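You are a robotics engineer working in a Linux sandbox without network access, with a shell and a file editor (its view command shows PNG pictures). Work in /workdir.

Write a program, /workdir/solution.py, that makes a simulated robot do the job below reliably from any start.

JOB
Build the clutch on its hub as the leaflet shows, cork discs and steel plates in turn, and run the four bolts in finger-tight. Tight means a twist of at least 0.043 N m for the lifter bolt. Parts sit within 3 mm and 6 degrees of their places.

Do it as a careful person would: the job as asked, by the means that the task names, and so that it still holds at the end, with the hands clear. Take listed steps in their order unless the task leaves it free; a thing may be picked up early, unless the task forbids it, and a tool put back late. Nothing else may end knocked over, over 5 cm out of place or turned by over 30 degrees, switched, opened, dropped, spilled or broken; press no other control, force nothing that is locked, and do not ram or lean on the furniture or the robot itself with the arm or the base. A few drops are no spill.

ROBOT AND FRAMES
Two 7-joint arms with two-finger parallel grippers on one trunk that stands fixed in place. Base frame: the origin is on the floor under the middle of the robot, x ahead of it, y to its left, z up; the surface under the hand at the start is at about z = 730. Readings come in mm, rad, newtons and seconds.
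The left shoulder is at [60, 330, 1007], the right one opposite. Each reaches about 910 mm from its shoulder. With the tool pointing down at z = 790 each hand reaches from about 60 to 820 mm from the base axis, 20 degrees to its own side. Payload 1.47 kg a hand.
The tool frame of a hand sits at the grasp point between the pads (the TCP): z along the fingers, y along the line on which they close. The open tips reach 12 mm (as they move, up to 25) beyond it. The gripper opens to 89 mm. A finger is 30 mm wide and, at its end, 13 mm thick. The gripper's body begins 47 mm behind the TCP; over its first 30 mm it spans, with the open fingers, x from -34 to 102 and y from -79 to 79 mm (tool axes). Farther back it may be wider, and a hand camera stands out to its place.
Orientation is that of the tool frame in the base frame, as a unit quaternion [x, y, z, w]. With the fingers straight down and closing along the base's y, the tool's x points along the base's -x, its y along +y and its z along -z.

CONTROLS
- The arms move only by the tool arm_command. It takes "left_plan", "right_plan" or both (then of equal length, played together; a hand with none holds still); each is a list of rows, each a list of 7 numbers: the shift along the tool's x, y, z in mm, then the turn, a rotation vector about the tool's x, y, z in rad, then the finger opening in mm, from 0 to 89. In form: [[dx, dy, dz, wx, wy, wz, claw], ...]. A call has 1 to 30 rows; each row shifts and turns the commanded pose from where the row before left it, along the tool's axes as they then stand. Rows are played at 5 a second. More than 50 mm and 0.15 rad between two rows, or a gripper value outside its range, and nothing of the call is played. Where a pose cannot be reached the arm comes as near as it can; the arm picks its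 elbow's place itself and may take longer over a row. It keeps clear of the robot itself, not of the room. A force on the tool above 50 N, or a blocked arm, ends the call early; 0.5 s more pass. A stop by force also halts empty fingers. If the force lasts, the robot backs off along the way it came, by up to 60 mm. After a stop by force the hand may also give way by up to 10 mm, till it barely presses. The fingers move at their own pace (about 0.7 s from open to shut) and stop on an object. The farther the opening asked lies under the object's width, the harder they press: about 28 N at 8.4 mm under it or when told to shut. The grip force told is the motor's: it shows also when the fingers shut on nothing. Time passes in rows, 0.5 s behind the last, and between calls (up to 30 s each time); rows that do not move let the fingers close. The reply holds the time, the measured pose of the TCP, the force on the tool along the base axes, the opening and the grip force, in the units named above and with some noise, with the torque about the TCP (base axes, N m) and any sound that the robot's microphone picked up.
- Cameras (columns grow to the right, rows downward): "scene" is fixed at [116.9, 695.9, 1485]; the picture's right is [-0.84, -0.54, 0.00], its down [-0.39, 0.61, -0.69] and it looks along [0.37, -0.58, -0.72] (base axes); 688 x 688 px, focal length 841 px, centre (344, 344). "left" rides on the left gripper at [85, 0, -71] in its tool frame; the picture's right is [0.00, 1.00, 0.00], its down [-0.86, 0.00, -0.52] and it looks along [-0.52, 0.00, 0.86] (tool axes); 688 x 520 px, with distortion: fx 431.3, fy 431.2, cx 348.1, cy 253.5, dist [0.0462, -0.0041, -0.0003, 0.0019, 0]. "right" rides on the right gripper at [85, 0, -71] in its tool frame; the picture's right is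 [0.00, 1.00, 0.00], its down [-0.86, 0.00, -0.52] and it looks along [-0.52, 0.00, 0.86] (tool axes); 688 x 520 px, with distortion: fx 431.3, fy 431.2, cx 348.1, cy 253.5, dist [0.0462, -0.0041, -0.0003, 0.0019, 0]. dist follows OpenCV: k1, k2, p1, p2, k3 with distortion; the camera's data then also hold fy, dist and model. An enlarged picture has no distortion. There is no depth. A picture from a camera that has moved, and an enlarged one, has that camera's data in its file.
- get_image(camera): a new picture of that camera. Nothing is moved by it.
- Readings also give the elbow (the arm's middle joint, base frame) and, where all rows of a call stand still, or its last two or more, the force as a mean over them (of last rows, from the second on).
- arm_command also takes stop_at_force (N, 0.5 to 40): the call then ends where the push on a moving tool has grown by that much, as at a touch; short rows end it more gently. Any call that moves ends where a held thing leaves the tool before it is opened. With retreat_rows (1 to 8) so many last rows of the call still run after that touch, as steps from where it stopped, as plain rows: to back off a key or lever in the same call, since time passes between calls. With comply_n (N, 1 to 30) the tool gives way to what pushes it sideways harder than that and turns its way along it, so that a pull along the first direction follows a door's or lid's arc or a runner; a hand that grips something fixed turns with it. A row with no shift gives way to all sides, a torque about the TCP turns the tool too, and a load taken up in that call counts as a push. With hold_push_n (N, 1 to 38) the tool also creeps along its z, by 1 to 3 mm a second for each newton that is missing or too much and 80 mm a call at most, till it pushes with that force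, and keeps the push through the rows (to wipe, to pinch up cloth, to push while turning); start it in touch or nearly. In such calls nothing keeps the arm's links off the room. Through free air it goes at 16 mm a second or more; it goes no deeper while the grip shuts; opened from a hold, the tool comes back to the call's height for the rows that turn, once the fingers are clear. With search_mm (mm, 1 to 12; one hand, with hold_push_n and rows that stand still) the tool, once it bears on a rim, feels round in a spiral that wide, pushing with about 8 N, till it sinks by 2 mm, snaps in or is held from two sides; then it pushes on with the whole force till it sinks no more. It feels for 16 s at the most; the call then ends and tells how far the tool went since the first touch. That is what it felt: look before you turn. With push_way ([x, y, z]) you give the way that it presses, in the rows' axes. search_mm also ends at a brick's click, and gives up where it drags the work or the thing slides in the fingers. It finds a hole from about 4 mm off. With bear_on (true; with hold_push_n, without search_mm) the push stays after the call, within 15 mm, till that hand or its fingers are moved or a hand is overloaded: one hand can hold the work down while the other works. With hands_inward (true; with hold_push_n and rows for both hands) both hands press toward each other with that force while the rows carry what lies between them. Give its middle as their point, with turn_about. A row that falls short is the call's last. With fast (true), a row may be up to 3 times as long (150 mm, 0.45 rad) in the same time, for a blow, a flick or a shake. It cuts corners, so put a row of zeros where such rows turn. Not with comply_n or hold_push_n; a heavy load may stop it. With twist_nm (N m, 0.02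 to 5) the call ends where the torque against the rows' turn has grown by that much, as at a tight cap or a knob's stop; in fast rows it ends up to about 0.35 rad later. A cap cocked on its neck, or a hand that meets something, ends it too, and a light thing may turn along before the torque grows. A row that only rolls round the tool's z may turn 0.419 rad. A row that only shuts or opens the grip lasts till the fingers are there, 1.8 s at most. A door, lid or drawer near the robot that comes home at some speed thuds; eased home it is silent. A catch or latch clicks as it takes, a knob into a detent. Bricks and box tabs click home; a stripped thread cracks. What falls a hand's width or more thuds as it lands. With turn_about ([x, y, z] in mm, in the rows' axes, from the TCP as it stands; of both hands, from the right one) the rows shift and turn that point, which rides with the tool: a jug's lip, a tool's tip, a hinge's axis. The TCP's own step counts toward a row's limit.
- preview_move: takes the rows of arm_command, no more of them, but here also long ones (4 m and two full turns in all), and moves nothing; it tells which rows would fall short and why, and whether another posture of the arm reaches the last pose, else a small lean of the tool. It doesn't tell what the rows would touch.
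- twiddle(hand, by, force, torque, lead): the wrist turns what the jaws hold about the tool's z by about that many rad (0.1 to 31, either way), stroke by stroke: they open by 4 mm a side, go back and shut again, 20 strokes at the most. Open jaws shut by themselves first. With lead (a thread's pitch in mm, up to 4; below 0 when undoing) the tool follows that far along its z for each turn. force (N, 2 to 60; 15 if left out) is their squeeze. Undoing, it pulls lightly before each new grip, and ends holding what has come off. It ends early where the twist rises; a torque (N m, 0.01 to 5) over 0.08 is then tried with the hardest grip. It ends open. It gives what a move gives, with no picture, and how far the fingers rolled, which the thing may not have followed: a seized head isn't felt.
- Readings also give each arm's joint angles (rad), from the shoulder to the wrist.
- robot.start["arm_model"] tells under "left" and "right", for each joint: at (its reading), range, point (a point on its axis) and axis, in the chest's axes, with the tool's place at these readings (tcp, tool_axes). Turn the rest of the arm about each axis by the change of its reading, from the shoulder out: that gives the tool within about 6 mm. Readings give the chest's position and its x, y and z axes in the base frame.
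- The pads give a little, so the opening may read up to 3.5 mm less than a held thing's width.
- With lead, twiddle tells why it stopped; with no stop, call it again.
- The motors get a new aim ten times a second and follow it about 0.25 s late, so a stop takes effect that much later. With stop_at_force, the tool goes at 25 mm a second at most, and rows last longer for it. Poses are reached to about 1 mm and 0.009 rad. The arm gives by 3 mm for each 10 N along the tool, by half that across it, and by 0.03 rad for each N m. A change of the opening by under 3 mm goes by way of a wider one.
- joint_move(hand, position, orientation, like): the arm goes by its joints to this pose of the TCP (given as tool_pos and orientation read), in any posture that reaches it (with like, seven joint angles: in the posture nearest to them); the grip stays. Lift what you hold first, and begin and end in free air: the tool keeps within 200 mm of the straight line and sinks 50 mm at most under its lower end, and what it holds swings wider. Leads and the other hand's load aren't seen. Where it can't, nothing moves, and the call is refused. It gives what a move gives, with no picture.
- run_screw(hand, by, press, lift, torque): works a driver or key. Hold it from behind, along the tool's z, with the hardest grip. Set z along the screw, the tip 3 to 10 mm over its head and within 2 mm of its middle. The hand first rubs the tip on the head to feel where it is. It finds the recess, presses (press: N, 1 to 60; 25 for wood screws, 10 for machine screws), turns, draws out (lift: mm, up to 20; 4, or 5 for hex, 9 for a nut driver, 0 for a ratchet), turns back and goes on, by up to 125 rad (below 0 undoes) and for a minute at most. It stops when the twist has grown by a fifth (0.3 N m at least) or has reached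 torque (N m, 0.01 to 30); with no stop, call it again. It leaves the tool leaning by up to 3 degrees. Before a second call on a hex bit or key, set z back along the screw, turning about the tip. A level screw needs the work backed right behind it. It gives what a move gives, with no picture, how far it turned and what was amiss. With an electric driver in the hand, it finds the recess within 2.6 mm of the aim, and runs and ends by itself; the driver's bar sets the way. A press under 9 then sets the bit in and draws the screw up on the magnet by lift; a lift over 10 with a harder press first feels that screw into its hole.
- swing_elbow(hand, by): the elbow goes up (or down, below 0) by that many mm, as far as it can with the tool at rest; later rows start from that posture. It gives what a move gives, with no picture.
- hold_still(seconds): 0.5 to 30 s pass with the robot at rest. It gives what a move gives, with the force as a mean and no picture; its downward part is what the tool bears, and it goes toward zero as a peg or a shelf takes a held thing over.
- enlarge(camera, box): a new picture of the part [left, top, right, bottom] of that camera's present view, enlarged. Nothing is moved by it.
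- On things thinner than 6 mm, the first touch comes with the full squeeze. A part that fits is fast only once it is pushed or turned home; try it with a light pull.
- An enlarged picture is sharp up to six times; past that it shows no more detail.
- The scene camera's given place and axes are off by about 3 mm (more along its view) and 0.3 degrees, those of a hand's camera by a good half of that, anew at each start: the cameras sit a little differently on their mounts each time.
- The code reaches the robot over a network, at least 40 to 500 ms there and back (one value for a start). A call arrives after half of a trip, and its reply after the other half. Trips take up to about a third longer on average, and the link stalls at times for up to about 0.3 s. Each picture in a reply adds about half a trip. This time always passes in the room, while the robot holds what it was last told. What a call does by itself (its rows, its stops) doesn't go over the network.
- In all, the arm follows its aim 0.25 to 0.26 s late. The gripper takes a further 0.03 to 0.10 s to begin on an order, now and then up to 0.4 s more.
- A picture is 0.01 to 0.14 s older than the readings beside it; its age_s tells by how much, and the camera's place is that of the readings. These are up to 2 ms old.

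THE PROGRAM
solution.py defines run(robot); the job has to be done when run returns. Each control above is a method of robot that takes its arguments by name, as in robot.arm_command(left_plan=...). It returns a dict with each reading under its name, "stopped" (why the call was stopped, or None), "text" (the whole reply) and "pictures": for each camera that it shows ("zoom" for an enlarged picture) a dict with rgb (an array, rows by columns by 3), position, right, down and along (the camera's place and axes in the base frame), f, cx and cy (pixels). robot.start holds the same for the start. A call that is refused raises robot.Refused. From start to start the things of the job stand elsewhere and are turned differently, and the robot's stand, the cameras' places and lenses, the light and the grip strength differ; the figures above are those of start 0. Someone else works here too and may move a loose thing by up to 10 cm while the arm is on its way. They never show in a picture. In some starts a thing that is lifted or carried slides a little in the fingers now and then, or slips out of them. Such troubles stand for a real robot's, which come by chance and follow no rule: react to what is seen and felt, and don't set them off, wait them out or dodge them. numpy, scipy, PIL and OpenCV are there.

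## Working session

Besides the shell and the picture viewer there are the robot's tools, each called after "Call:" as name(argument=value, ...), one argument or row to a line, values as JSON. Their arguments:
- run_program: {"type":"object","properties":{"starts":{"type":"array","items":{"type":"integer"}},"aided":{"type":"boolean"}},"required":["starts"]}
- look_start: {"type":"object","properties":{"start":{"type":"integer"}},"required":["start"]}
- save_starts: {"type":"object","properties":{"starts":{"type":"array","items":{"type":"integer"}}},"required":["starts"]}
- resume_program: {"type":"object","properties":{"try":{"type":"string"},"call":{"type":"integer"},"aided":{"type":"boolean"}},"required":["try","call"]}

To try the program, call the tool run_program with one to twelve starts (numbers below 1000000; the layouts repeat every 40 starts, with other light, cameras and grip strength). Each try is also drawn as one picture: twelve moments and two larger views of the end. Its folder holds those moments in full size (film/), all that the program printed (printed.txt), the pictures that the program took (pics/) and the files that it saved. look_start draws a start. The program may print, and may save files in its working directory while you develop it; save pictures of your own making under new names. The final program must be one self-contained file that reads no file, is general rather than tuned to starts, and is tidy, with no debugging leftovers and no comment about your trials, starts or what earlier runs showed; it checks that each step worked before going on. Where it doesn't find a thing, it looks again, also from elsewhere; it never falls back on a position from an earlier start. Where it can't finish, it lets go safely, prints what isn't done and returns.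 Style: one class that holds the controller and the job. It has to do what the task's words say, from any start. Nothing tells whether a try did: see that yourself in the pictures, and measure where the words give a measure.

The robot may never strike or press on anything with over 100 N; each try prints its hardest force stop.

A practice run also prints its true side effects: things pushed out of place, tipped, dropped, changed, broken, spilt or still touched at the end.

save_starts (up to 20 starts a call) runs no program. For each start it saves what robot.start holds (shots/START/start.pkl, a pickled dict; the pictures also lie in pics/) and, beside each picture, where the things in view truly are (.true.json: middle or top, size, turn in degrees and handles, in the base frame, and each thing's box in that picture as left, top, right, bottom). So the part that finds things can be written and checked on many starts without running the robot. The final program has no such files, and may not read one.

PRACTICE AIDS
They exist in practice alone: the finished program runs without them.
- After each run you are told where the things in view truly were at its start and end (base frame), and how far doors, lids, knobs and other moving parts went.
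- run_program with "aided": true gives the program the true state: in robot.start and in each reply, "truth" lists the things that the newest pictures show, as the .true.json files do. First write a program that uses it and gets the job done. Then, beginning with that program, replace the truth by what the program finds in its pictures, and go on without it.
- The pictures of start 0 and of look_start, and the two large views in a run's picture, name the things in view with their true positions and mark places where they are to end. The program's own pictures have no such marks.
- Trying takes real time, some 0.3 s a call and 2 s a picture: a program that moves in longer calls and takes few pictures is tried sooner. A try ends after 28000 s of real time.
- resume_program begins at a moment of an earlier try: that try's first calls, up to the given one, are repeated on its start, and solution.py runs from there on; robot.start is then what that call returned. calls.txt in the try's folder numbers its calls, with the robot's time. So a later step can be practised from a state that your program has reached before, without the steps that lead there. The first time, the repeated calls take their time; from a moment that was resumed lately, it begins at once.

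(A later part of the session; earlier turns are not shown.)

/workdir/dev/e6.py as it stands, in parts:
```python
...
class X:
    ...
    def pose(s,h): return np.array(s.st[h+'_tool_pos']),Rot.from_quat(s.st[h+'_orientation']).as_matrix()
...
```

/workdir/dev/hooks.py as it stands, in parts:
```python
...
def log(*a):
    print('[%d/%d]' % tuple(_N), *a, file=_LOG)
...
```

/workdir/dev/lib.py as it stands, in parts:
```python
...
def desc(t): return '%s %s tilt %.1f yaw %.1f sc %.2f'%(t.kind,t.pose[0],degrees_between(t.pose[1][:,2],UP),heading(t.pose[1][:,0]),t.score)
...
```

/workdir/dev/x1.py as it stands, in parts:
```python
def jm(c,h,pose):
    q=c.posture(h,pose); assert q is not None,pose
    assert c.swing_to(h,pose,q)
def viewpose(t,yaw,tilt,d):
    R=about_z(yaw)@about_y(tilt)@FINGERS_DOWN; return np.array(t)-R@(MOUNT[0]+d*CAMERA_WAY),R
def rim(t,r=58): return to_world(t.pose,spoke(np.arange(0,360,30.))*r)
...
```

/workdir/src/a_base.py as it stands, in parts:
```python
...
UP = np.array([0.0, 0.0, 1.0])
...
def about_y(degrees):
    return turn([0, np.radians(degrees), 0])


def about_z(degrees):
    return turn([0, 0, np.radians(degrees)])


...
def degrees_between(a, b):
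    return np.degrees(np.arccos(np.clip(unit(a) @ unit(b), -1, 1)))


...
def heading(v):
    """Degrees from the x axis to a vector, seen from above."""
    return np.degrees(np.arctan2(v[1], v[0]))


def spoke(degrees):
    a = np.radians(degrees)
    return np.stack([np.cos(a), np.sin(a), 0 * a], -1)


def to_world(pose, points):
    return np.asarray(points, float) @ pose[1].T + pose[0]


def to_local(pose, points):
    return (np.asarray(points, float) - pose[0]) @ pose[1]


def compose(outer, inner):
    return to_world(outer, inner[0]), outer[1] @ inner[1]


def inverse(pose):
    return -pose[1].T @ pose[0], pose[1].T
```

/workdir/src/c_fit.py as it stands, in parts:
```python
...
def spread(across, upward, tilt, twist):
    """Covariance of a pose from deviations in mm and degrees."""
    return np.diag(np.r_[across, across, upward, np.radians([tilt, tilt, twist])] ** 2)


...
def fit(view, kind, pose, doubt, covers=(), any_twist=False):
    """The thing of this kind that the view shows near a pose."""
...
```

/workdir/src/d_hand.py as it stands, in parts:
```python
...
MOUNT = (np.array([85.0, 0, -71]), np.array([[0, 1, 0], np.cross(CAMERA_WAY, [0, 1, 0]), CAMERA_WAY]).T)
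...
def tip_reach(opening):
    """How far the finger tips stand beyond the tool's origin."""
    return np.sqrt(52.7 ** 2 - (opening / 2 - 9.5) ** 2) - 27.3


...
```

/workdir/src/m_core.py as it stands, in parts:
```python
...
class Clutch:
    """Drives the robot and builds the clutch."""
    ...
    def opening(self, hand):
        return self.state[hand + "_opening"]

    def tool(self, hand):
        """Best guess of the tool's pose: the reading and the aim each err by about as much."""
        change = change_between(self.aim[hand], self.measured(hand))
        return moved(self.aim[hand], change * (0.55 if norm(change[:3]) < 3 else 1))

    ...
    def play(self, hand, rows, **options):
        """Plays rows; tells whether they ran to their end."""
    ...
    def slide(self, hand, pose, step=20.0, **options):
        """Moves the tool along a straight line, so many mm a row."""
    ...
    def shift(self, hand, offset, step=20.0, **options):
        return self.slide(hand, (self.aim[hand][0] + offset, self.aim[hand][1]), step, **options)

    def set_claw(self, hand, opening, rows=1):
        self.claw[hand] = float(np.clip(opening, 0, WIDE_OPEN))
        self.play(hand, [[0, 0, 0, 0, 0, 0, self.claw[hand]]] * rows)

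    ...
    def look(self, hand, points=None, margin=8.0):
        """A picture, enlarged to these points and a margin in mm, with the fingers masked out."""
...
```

```bash
cd /workdir && cat dev/hooks.py dev/lib.py dev/build.py dev/show.py dev/x1.py dev/x2.py
```

```text
# ---- development hooks (not part of the final program)
import pickle as _pk, os as _os, time as _time
np.set_printoptions(precision=2, suppress=True, linewidth=200)
_LOG = open('log.txt', 'a', buffering=1) if _os.path.basename(_os.getcwd()) not in ('dev', 'workdir') else None
_N = [0, 0]
def log(*a):
    print('[%d/%d]' % tuple(_N), *a, file=_LOG)
def desc(t): return '%s %s tilt %.1f yaw %.1f sc %.2f' % (t.kind, t.pose[0], degrees_between(t.pose[1][:, 2], UP), heading(t.pose[1][:, 0]), t.score)
def _hook():
    call, picture, init = Clutch.call, Clutch.picture, Clutch.__init__
    def call2(self, control, **k):
        _N[0] += 1
        r = call(self, control, **k)
        if r.get('stopped'): log(control, 'STOP', r['stopped'])
        if control == 'twiddle' or 'search_mm' in k: log(r['text'][:420].replace('\n', ' | '))
        return r
    def picture2(self, hand, box=(0, 0, *FRAME)):
        v = picture(self, hand, box); _N[1] += 1
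        d = dict(png=cv2.imencode('.jpg', v.rgb[..., ::-1], [1, 97, cv2.IMWRITE_JPEG_SAMPLING_FACTOR, cv2.IMWRITE_JPEG_SAMPLING_FACTOR_444])[1], pose=v.pose, tool=v.tool, focal=v.focal, centre=v.centre, hand=hand, opening=self.opening(hand), n=tuple(_N), aim=self.aim[hand], measured=self.measured(hand), q=self.state[hand + '_joint angles'], truth=self.state.get('truth'))
        with open('views.pk', 'ab') as f: _pk.dump(d, f)
        return v
    def init2(self, robot):
        if 'arm_model' not in robot.start: robot.start['arm_model'] = _pk.load(open('/workdir/runs/007_start0/arm.pkl', 'rb'))
        init(self, robot)
    Clutch.call, Clutch.picture, Clutch.__init__ = call2, picture2, init2
_hook()
import glob,pickle,sys,os,time,json
sys.path.insert(0,'/workdir/dev')
from mont import mont
for _f in sorted(glob.glob('/workdir/src/*.py')): exec(compile(open(_f).read(),_f,'exec'),globals())
np.set_printoptions(precision=2,suppress=True,linewidth=200)
def oldviews(run,tag):
    L=pickle.load(open(f'/workdir/runs/{run}/log.pkl','rb'))
    return [make_view(l['pics']['zoom']) for l in L if l['name']=='enlarge' and l['tag']==tag]
def draw(view,things,im=None,sc=1,col=(0,255,0),covers=()):
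    im=cv2.resize(view.rgb[...,::-1].copy(),None,fx=sc,fy=sc,interpolation=cv2.INTER_CUBIC) if im is None else im
    for t in things:
        P,T=outline(view,t.kind,t.pose,covers)
        for u in (project(view,P)+.5)*sc-.5: cv2.circle(im,(int(u[0]*16),int(u[1]*16)),14,col,-1,cv2.LINE_AA,4)
    return im
def desc(t): return '%s %s tilt %.1f yaw %.1f sc %.2f'%(t.kind,t.pose[0],degrees_between(t.pose[1][:,2],UP),heading(t.pose[1][:,0]),t.score)
def pklviews(run,tag=None):
    out=[]
    for c in pickle.load(open(f'/workdir/runs/{run}/views.pkl','rb')):
        if tag is None or c['tag']==tag:
            c['rgb']=cv2.imdecode(c['png'],1)[...,::-1]; v=make_view(c); v.raw=c; out.append(v)
    return out
def runviews(run,idx=None):
    out={}; f=open(glob.glob(f'/workdir/runs/{run}*/views.pk')[0] if not os.path.exists(f'/workdir/runs/{run}') else f'/workdir/runs/{run}/views.pk','rb')
    while 1:
        try: d=pickle.load(f)
        except EOFError: break
        if idx is not None and d['n'][1] not in idx: continue
        rgb=np.ascontiguousarray(cv2.imdecode(d.pop('png'),1)[...,::-1]); v=Record(rgb=rgb,blurred={},free=np.ones(rgb.shape[:2],np.uint8),**d)
        for block in hand_boxes(min(v.opening,89))[:6]:
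            c=project(v,to_world(v.tool,box_corners(block+[[-.5],[.5]]))); cv2.fillConvexPoly(v.free,cv2.convexHull(np.rint(c).astype(np.int32)),0)
        out[d['n'][1]]=v
    return out
def show(run,idx,cols=4,w=480,out='/workdir/view/a.png'):
    V=runviews(run,idx); ims=[]
    for i,v in V.items():
        im=v.rgb[...,::-1].copy(); cv2.putText(im,'%d (%d)'%(i,v.n[0]),(8,30),0,1,(0,255,255),2); ims.append(im)
    mont(ims,cols,out,w)
def log(*a): print(*a)
import glob,sys,re
src=''.join(open(f).read() for f in sorted(glob.glob('/workdir/src/*.py')))
if sys.argv[1:]==['final']:
    src=''.join(l for l in src.splitlines(True) if not l.rstrip().endswith('#D'))
else:
    src+=open('/workdir/dev/hooks.py').read()
    for a in sys.argv[1:]: src+='\n\n'+open(f'/workdir/dev/{a}.py').read()
open('/workdir/solution.py','w').write(src); compile(src,'solution.py','exec'); print(len(src.splitlines()),'lines')
from lib import *
idx=None if sys.argv[2]=='all' else [k for p in sys.argv[2].split(',') for k in (range(int(p.split('-')[0]),int(p.split('-')[1])+1) if '-' in p else [int(p)])]
show(sys.argv[1],idx,int(sys.argv[3]) if len(sys.argv)>3 else 4,int(sys.argv[4]) if len(sys.argv)>4 else 450)
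def jm(c,h,pose):
    q=c.posture(h,pose); assert q is not None,pose
    assert c.swing_to(h,pose,q)
def viewpose(t,yaw,tilt,d):
    R=about_z(yaw)@about_y(tilt)@FINGERS_DOWN; return np.array(t)-R@(MOUNT[0]+d*CAMERA_WAY),R
def rim(t,r=58): return to_world(t.pose,spoke(np.arange(0,360,30.))*r)
def hubpts(c): return np.vstack([rim(c.hub,55)+UP*20,rim(c.hub,40)+UP*72])
PARK={'left':(np.array([430,330,960.]),about_z(180)@FINGERS_DOWN),'right':(np.array([430,-320,960.]),about_z(180)@FINGERS_DOWN)}
def setup(c):
    for h in HANDS: jm(c,h,PARK[h]); c.calibrate(h)
    jm(c,'left',viewpose([430,-26,770],160,15,230))
    c.hub=Record(kind='hub',pose=(np.array([430,-26,738.]),np.eye(3)))
    c.hub=fit(c.look('left',hubpts(c)),'hub',c.hub.pose,spread(2,2,.3,1)); log(desc(c.hub))
    c.hub.pose=(c.hub.pose[0],about_z(heading(c.hub.pose[1][:,0])))
def rho(c,h,pose):
    q=c.posture(h,pose); return 999 if q is None else abs(np.degrees(q[6]))
def pickring(c,h,kind,p,away=None):
    mid,width={'cork':(47.05,19.9),'steel':(44.2,13.8),'gold':(39,28)}[kind]
    jm(c,h,viewpose(p,180,20,210)); t=Record(kind=kind,pose=(np.array(p,float),np.eye(3)))
    t=fit(c.look(h,rim(t)),kind,t.pose,spread(2,3,6,3),any_twist=True); log(desc(t))
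    def grasp(t,k,s,depth):
        u=t.pose[1]@spoke(float(k)); z=-t.pose[1][:,2]; R=np.array([np.cross(s*u,z),s*u,z]).T
        return t.pose[0]+mid*u+z*(depth-tip_reach(width)),R
    depth={'gold':-7.5}.get(kind,.5)
    C=[(k,s) for k in range(0,360,SHAPES[kind].period) for s in(1,-1)]
    def cost(ks):
        g=grasp(t,*ks,depth); return rho(c,h,g)/60-g[0][2]+(0 if away is None else -10*(unit(g[0]-t.pose[0])@away))
    k,s=min(C,key=cost); g=grasp(t,k,s,depth); c.set_claw(h,width+12)
    jm(c,h,(g[0]-g[1][:,2]*22,g[1]))
    t=fit(c.look(h,rim(t)),kind,t.pose,spread(1.5,1.5,1,1)); log(desc(t),k,s); g=grasp(t,k,s,depth)
    c.slide(h,(g[0]-g[1][:,2]*5,g[1])); c.slide(h,g,1.5,stop_at_force=3); log('depth',to_local(g,c.measured(h)[0]))
    c.set_claw(h,0); log('opening',c.opening(h),c.state[h+'_finger_force'],c.state[h+'_force'])
    held=compose(inverse(g),t.pose); c.shift(h,UP*30,6); log('opening',c.opening(h),c.state[h+'_force'])
    t.pose=compose(c.tool(h),held); v=c.look(h,rim(t)); t=fit(v,kind,t.pose,spread(1.5,1.5,2,2)); h2=compose(inverse(v.tool),t.pose); log('held',held[0],h2[0],np.degrees(change_between(held,h2)[3:]),t.score)
    c.shift(h,UP*(850-c.aim[h][0][2]))
    return (h2[0],h2[1]@about_z(k)),width
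def placering(c,h,kind,held,width,tilt=0,err=(0,0),gap=.8):
    def target(hub,a,up):
        P=(to_world(hub,[0,0,DRUM_TOP])+np.r_[err,0],hub[1]@about_z(a)); G=compose(P,(np.array([34.,0,0]),about_y(-tilt))); G=compose(G,(np.array([-34.,0,0]),np.eye(3))); T=compose(G,inverse(held))
        tipz=to_world(T,[0,0,tip_reach(width)])[2]
        return T[0]+UP*(up+max(0,P[0][2]-tipz)),T[1]
    a=min((0,90,180,270),key=lambda a:rho(c,h,target(c.hub.pose,a,0)))
    jm(c,h,target(c.hub.pose,a,45)); hub=c.hub.pose
    for up in (9,gap,None):
        if up==9: c.slide(h,target(hub,a,up),10); continue
        t=Record(kind=kind,pose=compose(c.tool(h),held)); v=c.look(h,np.vstack([rim(t),hubpts(c)]),2); t=fit(v,kind,t.pose,spread(.7,.7,1,1)); held=compose(inverse(v.tool),t.pose)
        H=fit(v,'hub',c.hub.pose,spread(1,1,.2,.2),[t]); hub=H.pose; rel=compose(inverse(hub),t.pose); log('rel',rel[0]-UP*DRUM_TOP,np.degrees(turn_of(about_z(-a)@rel[1])),'hub',hub[0],'sc %.2f %.2f'%(t.score,H.score),'held',held[0])
        if up is not None: c.slide(h,target(hub,a,up),2,stop_at_force=3)
    c.set_claw(h,width+9,2); c.shift(h,UP*45,10)
    v=c.look(h,hubpts(c))
    t=max((fit(v,kind,(to_world(c.hub.pose,[0,0,z]),c.hub.pose[1]),spread(1,3,4,2)) for z in(28,36,44,52)),key=lambda t:t.score); log('result',desc(t),to_local(c.hub.pose,t.pose[0]))
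def run(robot):
    c=Clutch(robot); h='right'; c.mount[h]=(MOUNT[0]+MOUNT[1]@[.59,.6,4.92],MOUNT[1]); kind='steel'; mid,width=44.2,13.8
    def grasp(t,depth,way):
        k=max(range(0,360,30),key=lambda k:t.pose[1]@spoke(float(k))@way); u=t.pose[1]@spoke(float(k)); z=-t.pose[1][:,2]; R=np.array([np.cross(u,z),u,z]).T
        return t.pose[0]+mid*u+z*(depth-tip_reach(width)),R
    def see(t,s=1.5):
        v=c.look(h,rim(t)); t=fit(v,kind,t.pose,spread(s,s,s,s)); return t,compose(inverse(v.tool),t.pose)
    def find(p):
        jm(c,h,viewpose(p,200,10,200)); t=Record(kind=kind,pose=(np.array(p,float),np.eye(3))); return fit(c.look(h,rim(t,70)),kind,t.pose,spread(4,3,6,3),any_twist=True)
    def attempt(t,closes,way,push,pitch=0):
        t.pose=(t.pose[0],about_z(heading(t.pose[1][:,0])))
        def G(t):
            t.pose=(np.r_[t.pose[0][:2],730],about_z(heading(t.pose[1][:,0]))); g=grasp(t,0,way); return compose(compose(g,(np.array([0,0,25.]),about_y(pitch))),(np.array([0,0,-25.]),np.eye(3)))
        g=G(t); c.set_claw(h,width+7); jm(c,h,(g[0]+UP*15,g[1])); t,_=see(t,3); g=G(t)
        c.slide(h,(g[0]+UP*(2.5+abs(pitch)*.22),g[1])); c.play(h,[[0,0,0,0,0,0,c.claw[h]]]*6,hold_push_n=push); t,L=see(t,1); f=c.state[h+'_force']; c.look(h,to_world(c.tool(h),[0,0,25]),22)
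        d=tip_reach(width)-to_world(L,44.2*unit((np.array([0,0,25])-L[0])@L[1]*[1,1,0]))[2]; o=[]
        for cl in closes: c.claw[h]=cl; c.play(h,[[0,0,0,0,0,0,cl]]*3,hold_push_n=push); o.append((c.opening(h),c.state[h+'_finger_force'],c.state[h+'_force'][2]))
        c.look(h,to_world(c.tool(h),[0,0,25]),22)
        c.shift(h,UP*8,3); t,L=see(t,3); log('true %.1f'%d,'F',f,'push',push,'pitch',pitch,o,'after',c.opening(h),L[0],'%.1f'%degrees_between(L[1][:,2],-UP),'%.2f'%t.score)
        return t,c.opening(h)>8
    def back(): c.shift(h,-UP*4,3); c.set_claw(h,width+9); c.shift(h,UP*40)
    way=np.array([1.,0,0]); t=find([697,-366,730]); log(desc(t))
    for closes,push,pitch in (([11,0],4,0),([11,0],10,0),([0],10,0),([11,0],25,0),([0],25,0),([11,0],8,15)):
        t,ok=attempt(t,closes,way,push,pitch); back(); t=find(t.pose[0])
```

Call:
resume_program(
  try="016_start0",
  call=187,
)

```text
start 0: the program crashed; ended at 311 s after 87 calls; force stops 1, the hardest at 50 N; side effects: none; picture: runs/018_start0/film.png
truly, at the start (base frame, mm): cork clutch disc middle [474.0, 383.0, 744.0], turned 106.0 degrees; steel clutch plate middle [481.0, -411.0, 741.0], turned -176.0 degrees; cork clutch disc middle [396.0, 196.0, 744.0], turned 178.0 degrees; steel clutch plate middle [370.0, -107.0, 738.0], turned -40.0 degrees; cork clutch disc middle [597.0, 355.0, 741.0], turned -44.0 degrees; steel clutch plate middle [563.0, -309.0, 741.0], turned -100.0 degrees; cork clutch disc middle [503.0, 240.0, 744.0], turned -172.0 degrees; gold pressure plate middle [418.0, -262.0, 749.0], turned 74.0 degrees; blue coil spring middle [515.0, -84.0, 741.0], turned -16.0 degrees; blue coil spring middle [641.0, -110.0, 747.0], turned 123.0 degrees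; blue coil spring middle [672.0, 117.0, 741.0], turned -106.0 degrees; blue coil spring middle [618.0, 57.0, 747.0], turned -165.0 degrees; star plate middle [493.0, 38.0, 743.0], turned 93.0 degrees; lifter bolt middle [718.0, -96.0, 741.0], turned 109.0 degrees; lifter bolt middle [332.0, 49.0, 741.0], turned 38.0 degrees; lifter bolt middle [709.0, -281.0, 741.0], turned 83.0 degrees
truly, at the end (base frame, mm): cork clutch disc middle [474.0, 383.0, 744.0], turned 106.0 degrees; steel clutch plate middle [709.0, -372.0, 731.0], turned 99.0 degrees; cork clutch disc middle [396.0, 196.0, 744.0], turned 178.0 degrees; steel clutch plate middle [370.0, -107.0, 738.0], turned -40.0 degrees; cork clutch disc middle [597.0, 355.0, 741.0], turned -44.0 degrees; steel clutch plate middle [560.0, -312.0, 741.0], turned -101.0 degrees; cork clutch disc middle [503.0, 240.0, 744.0], turned -172.0 degrees; gold pressure plate middle [415.0, -263.0, 748.0], turned 73.0 degrees; blue coil spring middle [515.0, -84.0, 741.0], turned -16.0 degrees; blue coil spring middle [641.0, -110.0, 747.0], turned 123.0 degrees; blue coil spring middle [672.0, 117.0, 741.0], turned -106.0 degrees; blue coil spring middle [618.0, 57.0, 747.0], turned -165.0 degrees; star plate middle [493.0, 38.0, 743.0], turned 93.0 degrees; lifter bolt middle [718.0, -96.0, 741.0], turned 109.0 degrees; lifter bolt middle [332.0, 49.0, 741.0], turned 38.0 degrees; lifter bolt middle [709.0, -281.0, 741.0], turned 83.0 degrees
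Traceback (most recent call last):
  File "solution.py", line 754, in run
    t,ok=attempt(t,closes,way,push,pitch); back(); t=find(t.pose[0])
         ~~~~~~~^^^^^^^^^^^^^^^^^^^^^^^^^
  File "solution.py", line 744, in attempt
    g=G(t); c.set_claw(h,width+7); jm(c,h,(g[0]+UP*15,g[1])); t,_=see(t,3); g=G(t)
                                   ~~^^^^^^^^^^^^^^^^^^^^^^^
  File "solution.py", line 680, in jm
    assert c.swing_to(h,pose,q)
           ~~~~~~~~~~^^^^^^^^^^
AssertionError
```

View /workdir/start0/pics/000_scene.png

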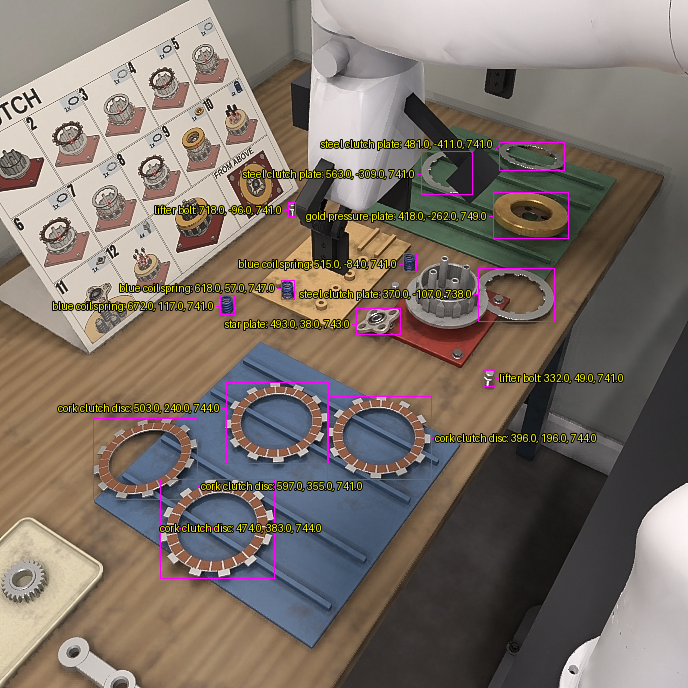

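```bash
cd /workdir && cat runs/018_start0/log.txt; tail -5 runs/018_start0/calls.txt; cd dev && python3 show.py 018 all 4 450
```

```text
[2/1] steel [ 695.3  -364.23  729.68] tilt 0.3 yaw -0.4 sc 0.89
[13/5] arm_command STOP stopped in row 3 (right hand): the held thing left the tool; the commanded pose is now the measured one
[14/6] true -0.6 F [-1.8, -0.2, 4.3] push 4 pitch 0 [(11.1, 0.1, 3.6), (0.1, 10.7, 3.0)] after 0.1 [ -0.73 -41.23  27.01] 0.4 0.76
[31/12] true -0.6 F [-4.6, 0.0, 10.6] push 10 pitch 0 [(11.6, 0.6, 10.9), (0.0, 21.8, 10.9)] after 0.0 [ -1.22 -41.9   26.93] 0.4 0.77
[47/18] true -0.5 F [-4.1, 0.3, 9.7] push 10 pitch 0 [(0.2, 22.1, 8.5)] after 0.2 [ -1.69 -43.47  26.68] 0.3 0.74
[61/22] arm_command STOP stopped in row 1 (right hand): the force on the tool passed its limit at 50 N (the readings are from after the stop); the commanded pose is now the measured one
[64/24] true -0.5 F [-13.7, 0.6, 26.2] push 25 pitch 0 [(13.3, 6.4, 24.9), (0.1, 23.1, 1.8)] after 0.1 [ -0.82 -44.27  33.72] 1.0 0.76
[80/30] true -0.5 F [-13.1, -0.1, 24.2] push 25 pitch 0 [(0.0, 0.8, 25.5)] after 0.0 [ -1.24 -41.94  25.73] 1.7 0.73
[87/31] joint_move STOP stopped (right hand): the arm was blocked; the commanded pose is now the measured one
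270 306.1 s arm_command
271 308.4 s joint_move
272 308.4 s enlarge
273 309.9 s arm_command
274 311.4 s joint_move
```

View /workdir/view/a.png

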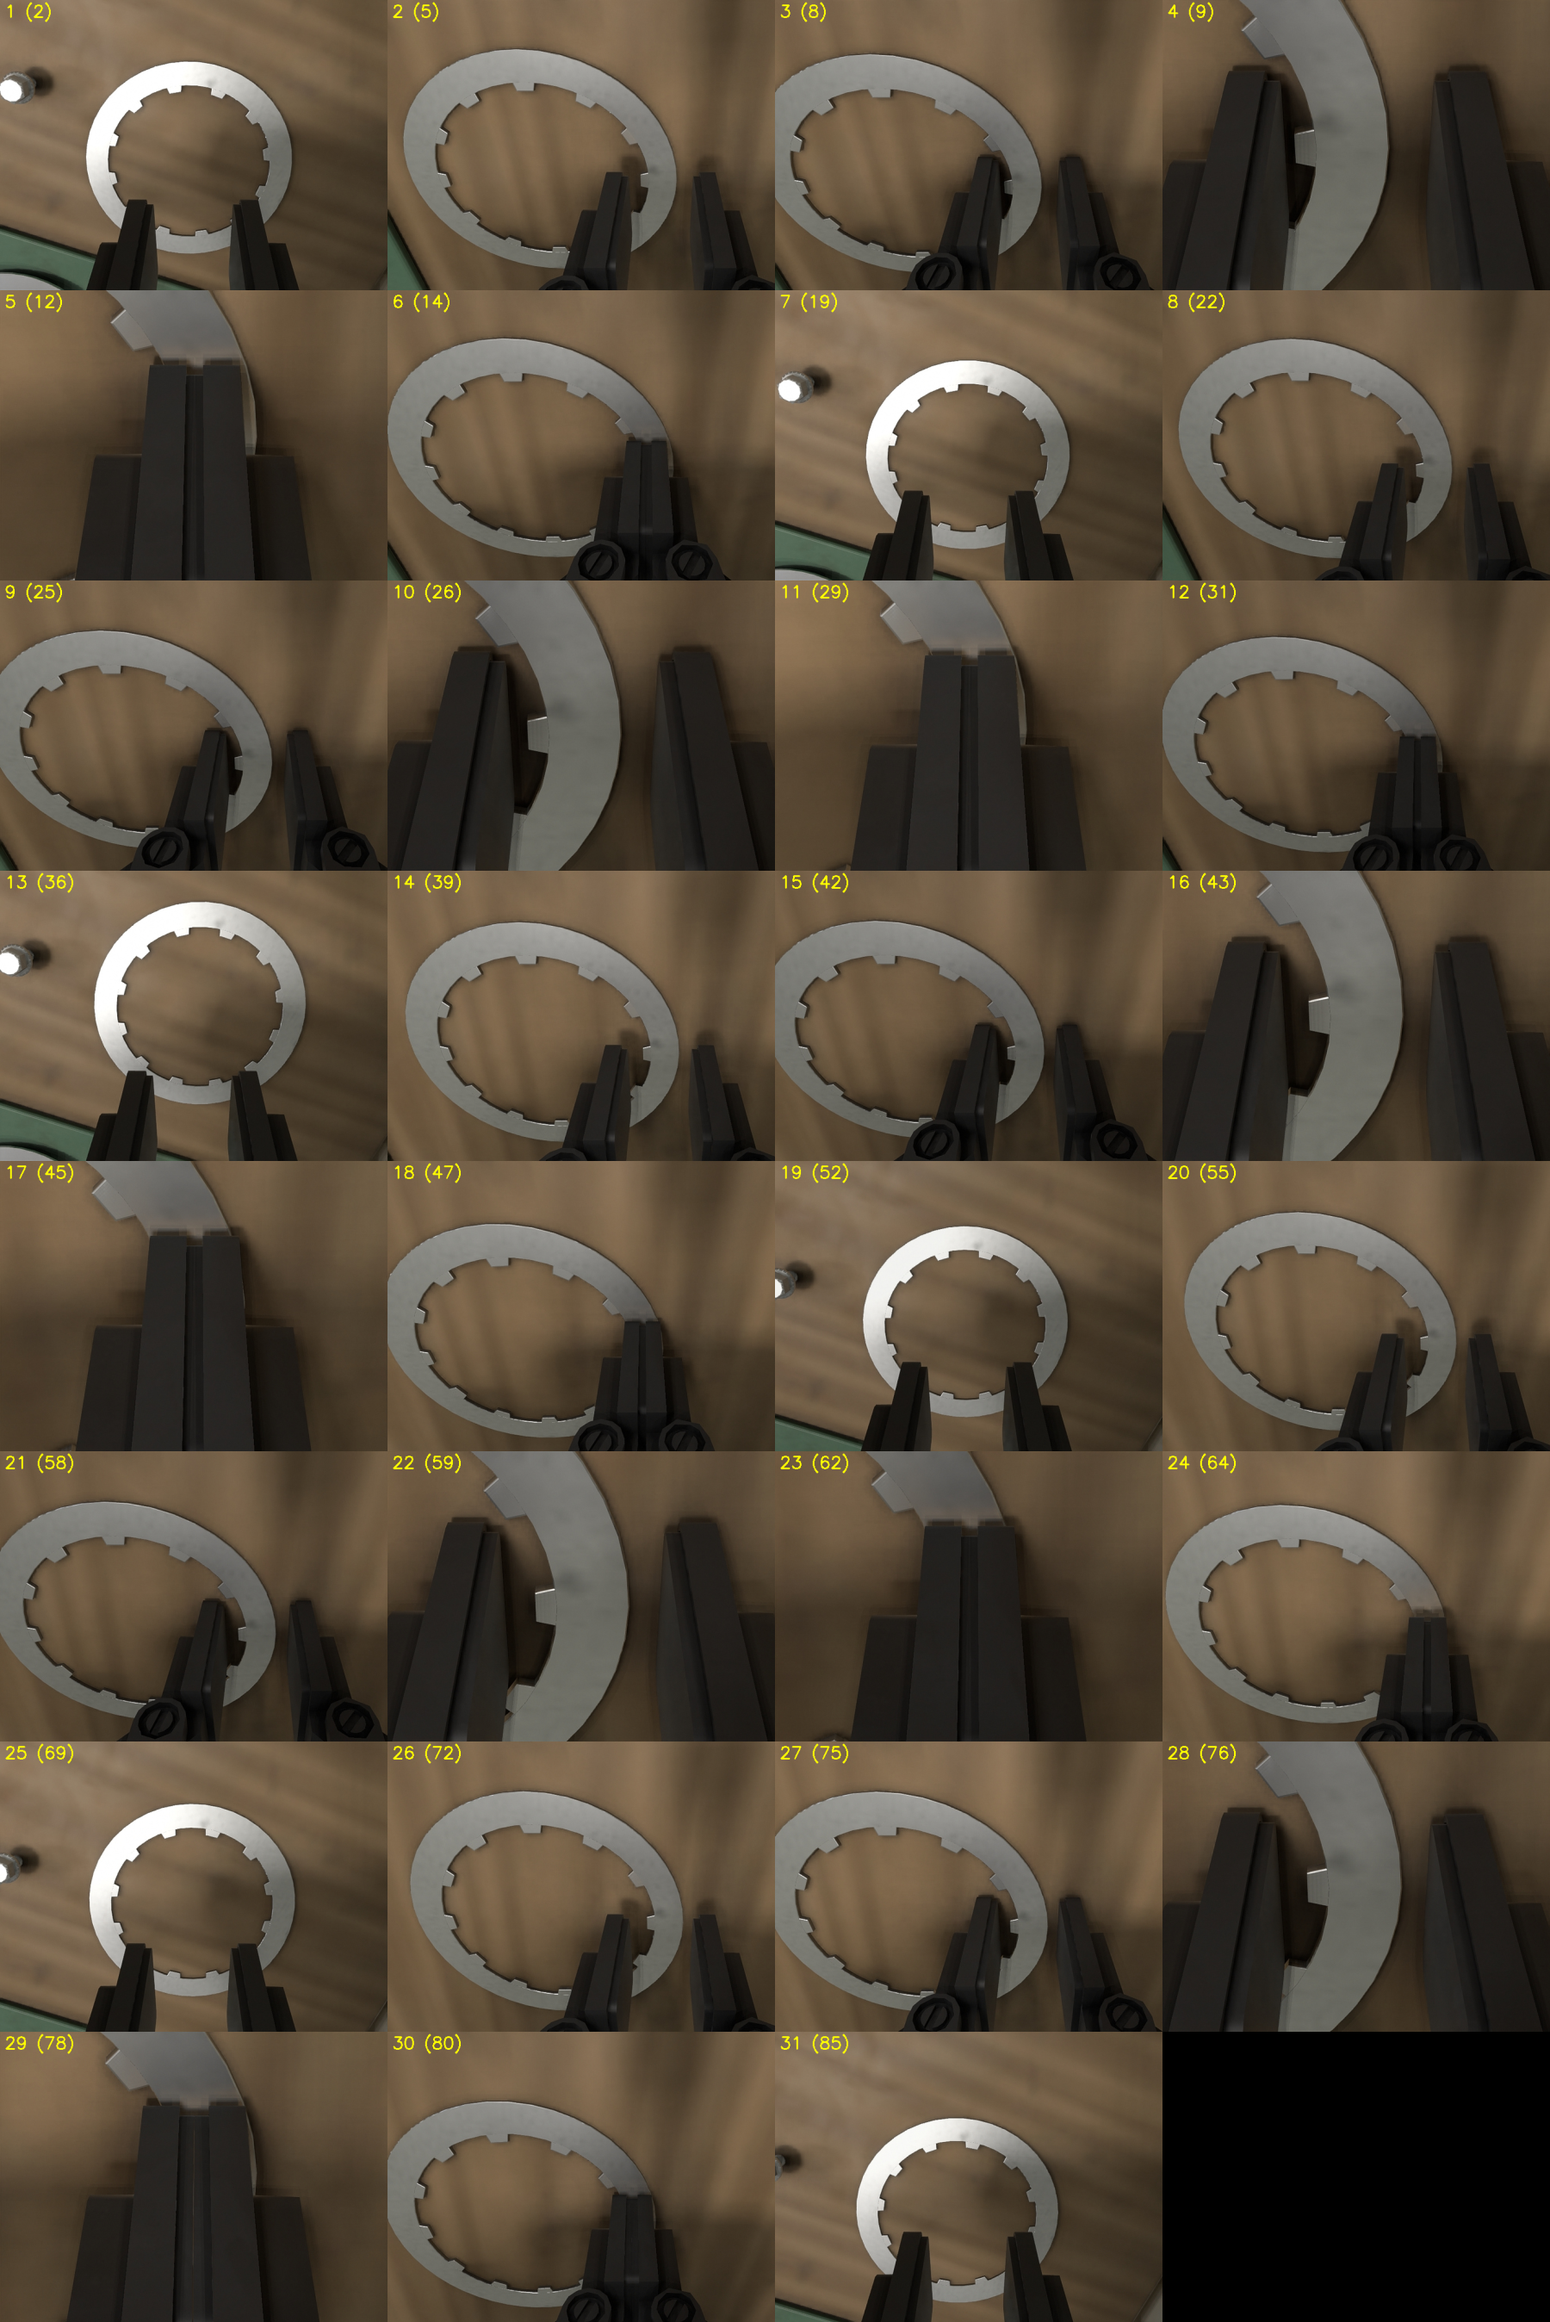

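```bash
cd /workdir && ls runs/018_start0/film; cat dev/mont.py
```

```text
00_93s.png
01_105s.png
02_118s.png
03_132s.png
04_147s.png
05_170s.png
06_180s.png
07_203s.png
08_226s.png
09_253s.png
10_281s.png
11_311s.png
import sys, cv2, numpy as np
def mont(files, cols, out, w=None):
    ims=[cv2.imread(f) if isinstance(f,str) else f for f in files]
    if w: ims=[cv2.resize(i,(w,int(i.shape[0]*w/i.shape[1])),interpolation=cv2.INTER_AREA) for i in ims]
    H=max(i.shape[0] for i in ims); W=max(i.shape[1] for i in ims)
    rows=(len(ims)+cols-1)//cols
    M=np.zeros((rows*H,cols*W,3),np.uint8)
    for k,i in enumerate(ims):
        M[k//cols*H:k//cols*H+i.shape[0],k%cols*W:k%cols*W+i.shape[1]]=i
    cv2.imwrite(out,M)
if __name__=='__main__':
    mont(sys.argv[4:],int(sys.argv[2]),sys.argv[1],int(sys.argv[3]) or None)
```

View /workdir/runs/018_start0/film.png

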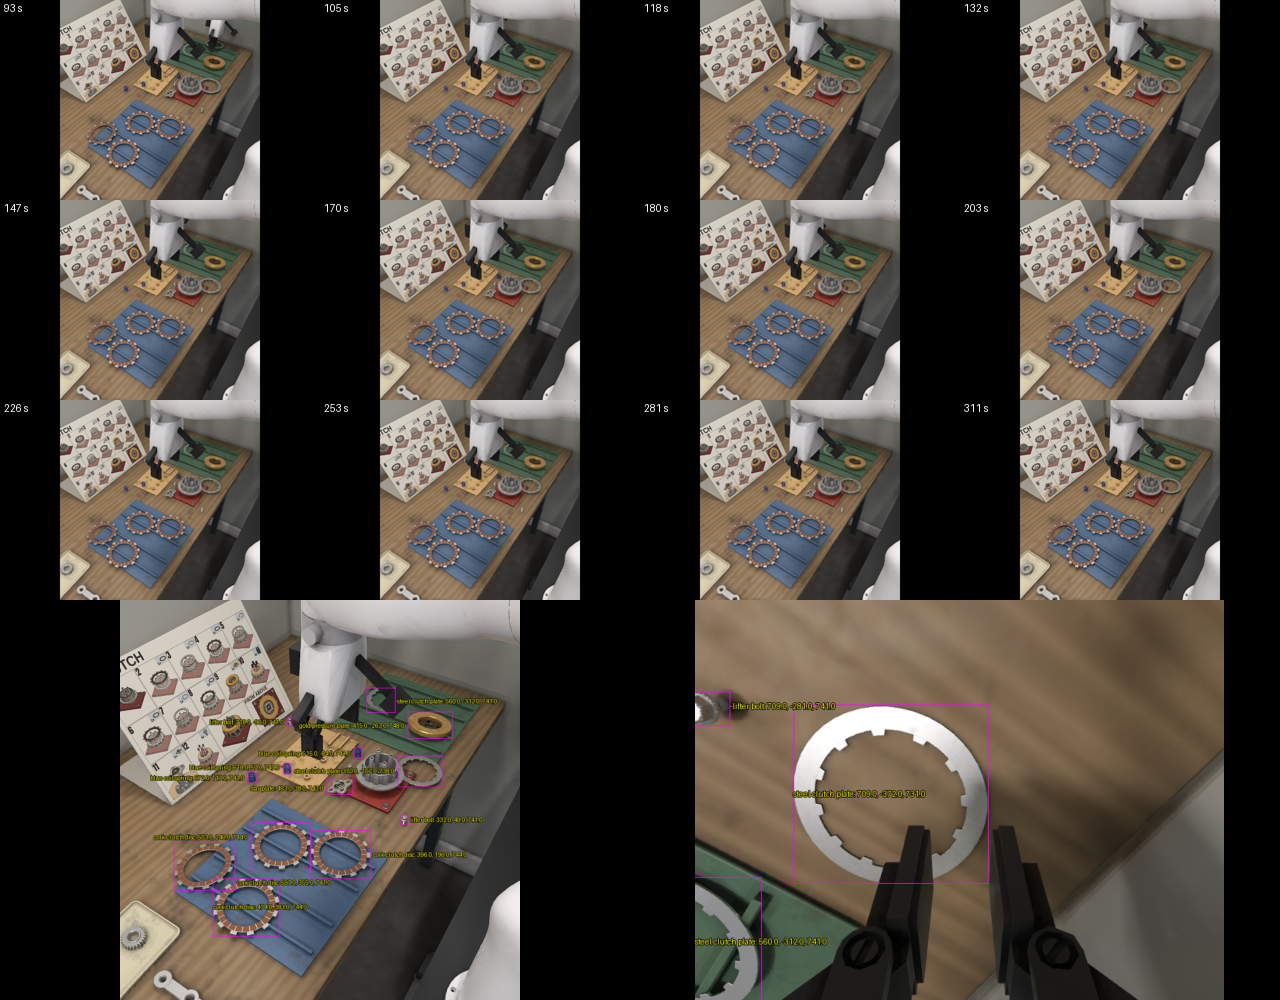

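```bash
cd /workdir && cat > dev/x2.py <<'EOF'
def run(robot):
    c=Clutch(robot); h='right'; c.mount[h]=(MOUNT[0]+MOUNT[1]@[.59,.6,4.92],MOUNT[1]); kind='steel'
    def grasp(t,mid,width,first,way):
        k=max(range(first,360,30),key=lambda k:t.pose[1]@spoke(float(k))@way); u=t.pose[1]@spoke(float(k)); z=-t.pose[1][:,2]; R=np.array([np.cross(u,z),u,z]).T
        return t.pose[0]+mid*u+z*(-tip_reach(width)),R
    def see(t,s=1.5):
        v=c.look(h,rim(t)); t=fit(v,kind,t.pose,spread(s,s,s,s)); return t,compose(inverse(v.tool),t.pose)
    def find(p):
        jm(c,h,viewpose(p,200,10,200)); t=Record(kind=kind,pose=(np.array(p,float),np.eye(3))); return fit(c.look(h,rim(t,70)),kind,t.pose,spread(4,3,6,3),any_twist=True)
    def attempt(t,mid,width,first,start,closes,push):
        def G(t):
            t.pose=(np.r_[t.pose[0][:2],730],about_z(heading(t.pose[1][:,0]))); return grasp(t,mid,width,first,way)
        g=G(t); c.set_claw(h,start); jm(c,h,(g[0]+UP*15,g[1])); t,_=see(t,3); g=G(t)
        c.slide(h,(g[0]+UP*2.5,g[1])); c.play(h,[[0,0,0,0,0,0,c.claw[h]]]*6,hold_push_n=push); t,L=see(t,1); f=c.state[h+'_force']; o=[]
        for cl in closes: c.claw[h]=cl; c.play(h,[[0,0,0,0,0,0,cl]]*3); o.append((cl,c.opening(h),c.state[h+'_finger_force'],c.state[h+'_force'][2]))
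        t,L1=see(t,1)
        c.shift(h,UP*10,2); t.pose=(t.pose[0]+UP*5,t.pose[1]); t,L2=see(t,4); log('mid',mid,'first',first,'F',f,'push',push,o,'after',c.opening(h),c.state[h+'_finger_force'],L[0],L1[0],L2[0],'%.1f'%degrees_between(L2[1][:,2],-UP),'%.2f'%t.score, 'z',t.pose[0][2])
        c.shift(h,-UP*7,3); c.set_claw(h,start); c.shift(h,UP*40)
        return find(np.r_[t.pose[0][:2],730])
    way=np.array([0,-1.,0]); t=find([697,-366,730]); log(desc(t))
    t=attempt(t,0,56,15,48,[52,55.5,59,63,70],3)
    t=attempt(t,0,56,15,48,[60],3)
    t=attempt(t,0,56,15,48,[66],8)
    t=attempt(t,0,56,0,50,[62,66],3)
    t=attempt(t,43.1,15.9,15,22,[18,14.5],4)
    t=attempt(t,43.1,15.9,15,22,[18,14.5],15)
    t=attempt(t,44.2,13.8,0,20,[16,12.6],15)
EOF
python3 dev/build.py x1 x2
```

```text
757 lines
```

Call:
resume_program(
  try="016_start0",
  call=187,
)

```text
start 0: the program ran to its end; ended at 324 s after 115 calls; force stops 0; side effects: none; picture: runs/019_start0/film.png
truly, at the start (base frame, mm): cork clutch disc middle [474.0, 383.0, 744.0], turned 106.0 degrees; steel clutch plate middle [481.0, -411.0, 741.0], turned -176.0 degrees; cork clutch disc middle [396.0, 196.0, 744.0], turned 178.0 degrees; steel clutch plate middle [370.0, -107.0, 738.0], turned -40.0 degrees; cork clutch disc middle [597.0, 355.0, 741.0], turned -44.0 degrees; steel clutch plate middle [563.0, -309.0, 741.0], turned -100.0 degrees; cork clutch disc middle [503.0, 240.0, 744.0], turned -172.0 degrees; gold pressure plate middle [418.0, -262.0, 749.0], turned 74.0 degrees; blue coil spring middle [515.0, -84.0, 741.0], turned -16.0 degrees; blue coil spring middle [641.0, -110.0, 747.0], turned 123.0 degrees; blue coil spring middle [672.0, 117.0,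 741.0], turned -106.0 degrees; blue coil spring middle [618.0, 57.0, 747.0], turned -165.0 degrees; star plate middle [493.0, 38.0, 743.0], turned 93.0 degrees; lifter bolt middle [718.0, -96.0, 741.0], turned 109.0 degrees; lifter bolt middle [332.0, 49.0, 741.0], turned 38.0 degrees; lifter bolt middle [709.0, -281.0, 741.0], turned 83.0 degrees
truly, at the end (base frame, mm): cork clutch disc middle [474.0, 383.0, 744.0], turned 106.0 degrees; steel clutch plate middle [700.0, -368.0, 731.0], turned 89.0 degrees; cork clutch disc middle [396.0, 196.0, 744.0], turned 178.0 degrees; steel clutch plate middle [370.0, -107.0, 738.0], turned -40.0 degrees; cork clutch disc middle [597.0, 355.0, 741.0], turned -44.0 degrees; steel clutch plate middle [560.0, -312.0, 741.0], turned -101.0 degrees; cork clutch disc middle [503.0, 240.0, 744.0], turned -172.0 degrees; gold pressure plate middle [415.0, -263.0, 748.0], turned 73.0 degrees; blue coil spring middle [515.0, -84.0, 741.0], turned -16.0 degrees; blue coil spring middle [641.0, -110.0, 747.0], turned 123.0 degrees; blue coil spring middle [672.0, 117.0, 741.0], turned -106.0 degrees; blue coil spring middle [618.0, 57.0, 747.0], turned -165.0 degrees; star plate middle [493.0, 38.0, 743.0], turned 93.0 degrees; lifter bolt middle [718.0, -96.0, 741.0], turned 109.0 degrees; lifter bolt middle [332.0, 49.0, 741.0], turned 38.0 degrees; lifter bolt middle [709.0, -281.0, 741.0], turned 83.0 degrees
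```

```bash
cd /workdir && cat runs/019_start0/log.txt; cd dev && python3 show.py 019 all 6 300
```

```text
[2/1] steel [ 695.31 -364.22  729.69] tilt 0.3 yaw -0.4 sc 0.89
[16/5] mid 0 first 15 F [-1.8, -0.4, 3.6] push 3 [(52, 52.4, 1.0, 4.8), (55.5, 55.4, 0.1, 0.6), (59, 59.2, 0.1, 0.2), (63, 63.0, 0.0, 0.9), (70, 70.0, 0.1, -0.2)] after 70.0 0.0 [-1.9  -0.37 24.02] [-2.05 -0.06 24.35] [-2.14  0.2  32.06] 0.4 0.78 z 729.2375317134309
[31/10] mid 0 first 15 F [-1.1, -1.0, 3.2] push 3 [(60, 60.4, 0.0, 3.4)] after 60.4 0.0 [-1.    0.87 24.28] [-0.15  1.21 23.34] [-1.24  0.97 32.11] 0.4 0.81 z 728.4860658709247
[46/15] mid 0 first 15 F [-3.7, -0.4, 9.7] push 8 [(66, 66.2, 0.1, 0.2)] after 66.2 0.0 [ 0.15  0.14 23.86] [ 0.09  0.34 24.06] [ 0.08  2.25 28.73] 0.5 0.80 z 729.4694996374168
[62/20] mid 0 first 0 F [-1.5, 0.0, 3.8] push 3 [(62, 61.6, 0.0, -0.3), (66, 65.6, 0.0, 0.0)] after 65.6 0.0 [-0.36  0.08 23.64] [-0.28 -0.09 23.69] [-0.5  -0.03 32.2 ] 0.3 0.79 z 730.0637431661219
[78/25] mid 43.1 first 15 F [-2.0, 0.5, 3.0] push 4 [(18, 17.5, 0.8, 3.3), (14.5, 13.6, 0.0, 4.9)] after 13.6 0.1 [  1.23 -42.19  25.95] [  0.5  -43.05  26.9 ] [  1.11 -43.73  33.23] 0.2 0.81 z 730.709225329114
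[94/30] mid 43.1 first 15 F [-7.7, 0.7, 14.7] push 15 [(18, 16.7, 0.0, 13.3), (14.5, 14.6, 1.3, 12.4)] after 13.9 0.6 [ -0.34 -42.01  25.83] [ -1.27 -43.05  26.35] [  0.01 -43.27  27.12] 0.1 0.81 z 729.9594056202961
[110/35] mid 44.2 first 0 F [-8.1, 0.2, 15.3] push 15 [(16, 15.0, 0.1, 14.2), (12.6, 12.9, 1.2, 14.7)] after 12.5 0.0 [ -0.78 -43.82  25.9 ] [ -1.56 -44.42  26.08] [ -0.18 -44.1   26.98] 0.3 0.80 z 728.4237774511951
```

```bash
cd /workdir && cat > dev/x2.py <<'EOF'
def run(robot):
    c=Clutch(robot); h='right'; c.mount[h]=(MOUNT[0]+MOUNT[1]@[.59,.6,4.92],MOUNT[1]); kind='steel'
    def grasp(t,mid,width,first,way,pitch):
        k=max(range(first,360,30),key=lambda k:t.pose[1]@spoke(float(k))@way); u=t.pose[1]@spoke(float(k)); z=-t.pose[1][:,2]; R=np.array([np.cross(u,z),u,z]).T@about_y(pitch)
        return t.pose[0]+mid*u-R@[-14.5*np.sign(pitch),0,tip_reach(width)],R
    def see(t,s=1.5):
        v=c.look(h,rim(t)); t=fit(v,kind,t.pose,spread(s,s,s,s)); return t,compose(inverse(v.tool),t.pose)
    def find(p):
        jm(c,h,viewpose(p,200,10,200)); t=Record(kind=kind,pose=(np.array(p,float),np.eye(3))); return fit(c.look(h,rim(t,70)),kind,t.pose,spread(4,3,6,3),any_twist=True)
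    def attempt(t,mid,width,first,start,closes,push,pitch=0):
        def G(t):
            t.pose=(np.r_[t.pose[0][:2],730],about_z(heading(t.pose[1][:,0]))); return grasp(t,mid,width,first,way,pitch)
        g=G(t); c.set_claw(h,start); jm(c,h,(g[0]+UP*15,g[1])); t,_=see(t,3); g=G(t)
        c.slide(h,(g[0]+UP*2.5,g[1])); c.play(h,[[0,0,0,0,0,0,c.claw[h]]]*6,hold_push_n=push,push_way=list(-UP@g[1])); t,L=see(t,1); f=c.state[h+'_force']; o=[]
        corner=to_local(L,[-15*np.sign(pitch),0,tip_reach(width)-1.2])
        for cl in closes: c.claw[h]=cl; c.play(h,[[0,0,0,0,0,0,cl]]*3); o.append((cl,c.opening(h),c.state[h+'_finger_force'],c.state[h+'_force'][2]))
        c.look(h,to_world(c.tool(h),[0,0,25]),24)
        c.shift(h,UP*(12+push*.35),2); o.append((c.opening(h),c.state[h+'_finger_force'])); t.pose=(t.pose[0]+UP*6,t.pose[1]); t,L2=see(t,5); log('pitch',pitch,'first',first,'F',f,'push',push,o,'pad corner',corner[2].round(2),'tilt %.1f'%degrees_between(t.pose[1][:,2],UP),'%.2f'%t.score, 'z',t.pose[0][2].round(1))
        c.shift(h,-UP*8,3); c.set_claw(h,start); c.shift(h,UP*40)
        return find(np.r_[t.pose[0][:2],730])
    way=np.array([0,-1.,0]); t=find([697,-366,730]); log(desc(t))
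    t=attempt(t,44.2,13.8,0,20,[11],4,15)
    t=attempt(t,44.2,13.8,0,20,[11],4,30)
    t=attempt(t,45.6,10.9,15,18,[8],10,30)
    t=attempt(t,44.2,13.8,0,20,[11],15,15)
    t=attempt(t,43.1,15.9,15,22,[18,13],25)
    t=attempt(t,44.2,13.8,0,20,[16,11],25)
    t=attempt(t,0,56,15,53,[61],25)
EOF
python3 dev/build.py x1 x2
```

```text
758 lines
```

Call:
resume_program(
  try="016_start0",
  call=187,
)

```text
start 0: the program ran to its end; ended at 328 s after 109 calls; force stops 0; side effects: none; picture: runs/020_start0/film.png
truly, at the start (base frame, mm): cork clutch disc middle [474.0, 383.0, 744.0], turned 106.0 degrees; steel clutch plate middle [481.0, -411.0, 741.0], turned -176.0 degrees; cork clutch disc middle [396.0, 196.0, 744.0], turned 178.0 degrees; steel clutch plate middle [370.0, -107.0, 738.0], turned -40.0 degrees; cork clutch disc middle [597.0, 355.0, 741.0], turned -44.0 degrees; steel clutch plate middle [563.0, -309.0, 741.0], turned -100.0 degrees; cork clutch disc middle [503.0, 240.0, 744.0], turned -172.0 degrees; gold pressure plate middle [418.0, -262.0, 749.0], turned 74.0 degrees; blue coil spring middle [515.0, -84.0, 741.0], turned -16.0 degrees; blue coil spring middle [641.0, -110.0, 747.0], turned 123.0 degrees; blue coil spring middle [672.0, 117.0, 741.0], turned -106.0 degrees; blue coil spring middle [618.0, 57.0, 747.0], turned -165.0 degrees; star plate middle [493.0, 38.0, 743.0], turned 93.0 degrees; lifter bolt middle [718.0, -96.0, 741.0], turned 109.0 degrees; lifter bolt middle [332.0, 49.0, 741.0], turned 38.0 degrees; lifter bolt middle [709.0, -281.0, 741.0], turned 83.0 degrees
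truly, at the end (base frame, mm): cork clutch disc middle [474.0, 383.0, 744.0], turned 106.0 degrees; steel clutch plate middle [693.0, -364.0, 731.0], turned 88.0 degrees; cork clutch disc middle [396.0, 196.0, 744.0], turned 178.0 degrees; steel clutch plate middle [370.0, -107.0, 738.0], turned -40.0 degrees; cork clutch disc middle [597.0, 355.0, 741.0], turned -44.0 degrees; steel clutch plate middle [560.0, -312.0, 741.0], turned -101.0 degrees; cork clutch disc middle [503.0, 240.0, 744.0], turned -172.0 degrees; gold pressure plate middle [415.0, -263.0, 748.0], turned 73.0 degrees; blue coil spring middle [515.0, -84.0, 741.0], turned -16.0 degrees; blue coil spring middle [641.0, -110.0, 747.0], turned 123.0 degrees; blue coil spring middle [672.0, 117.0, 741.0], turned -106.0 degrees; blue coil spring middle [618.0, 57.0, 747.0], turned -165.0 degrees; star plate middle [493.0, 38.0, 743.0], turned 93.0 degrees; lifter bolt middle [718.0, -96.0, 741.0], turned 109.0 degrees; lifter bolt middle [332.0, 49.0, 741.0], turned 38.0 degrees; lifter bolt middle [709.0, -281.0, 741.0], turned 83.0 degrees
```

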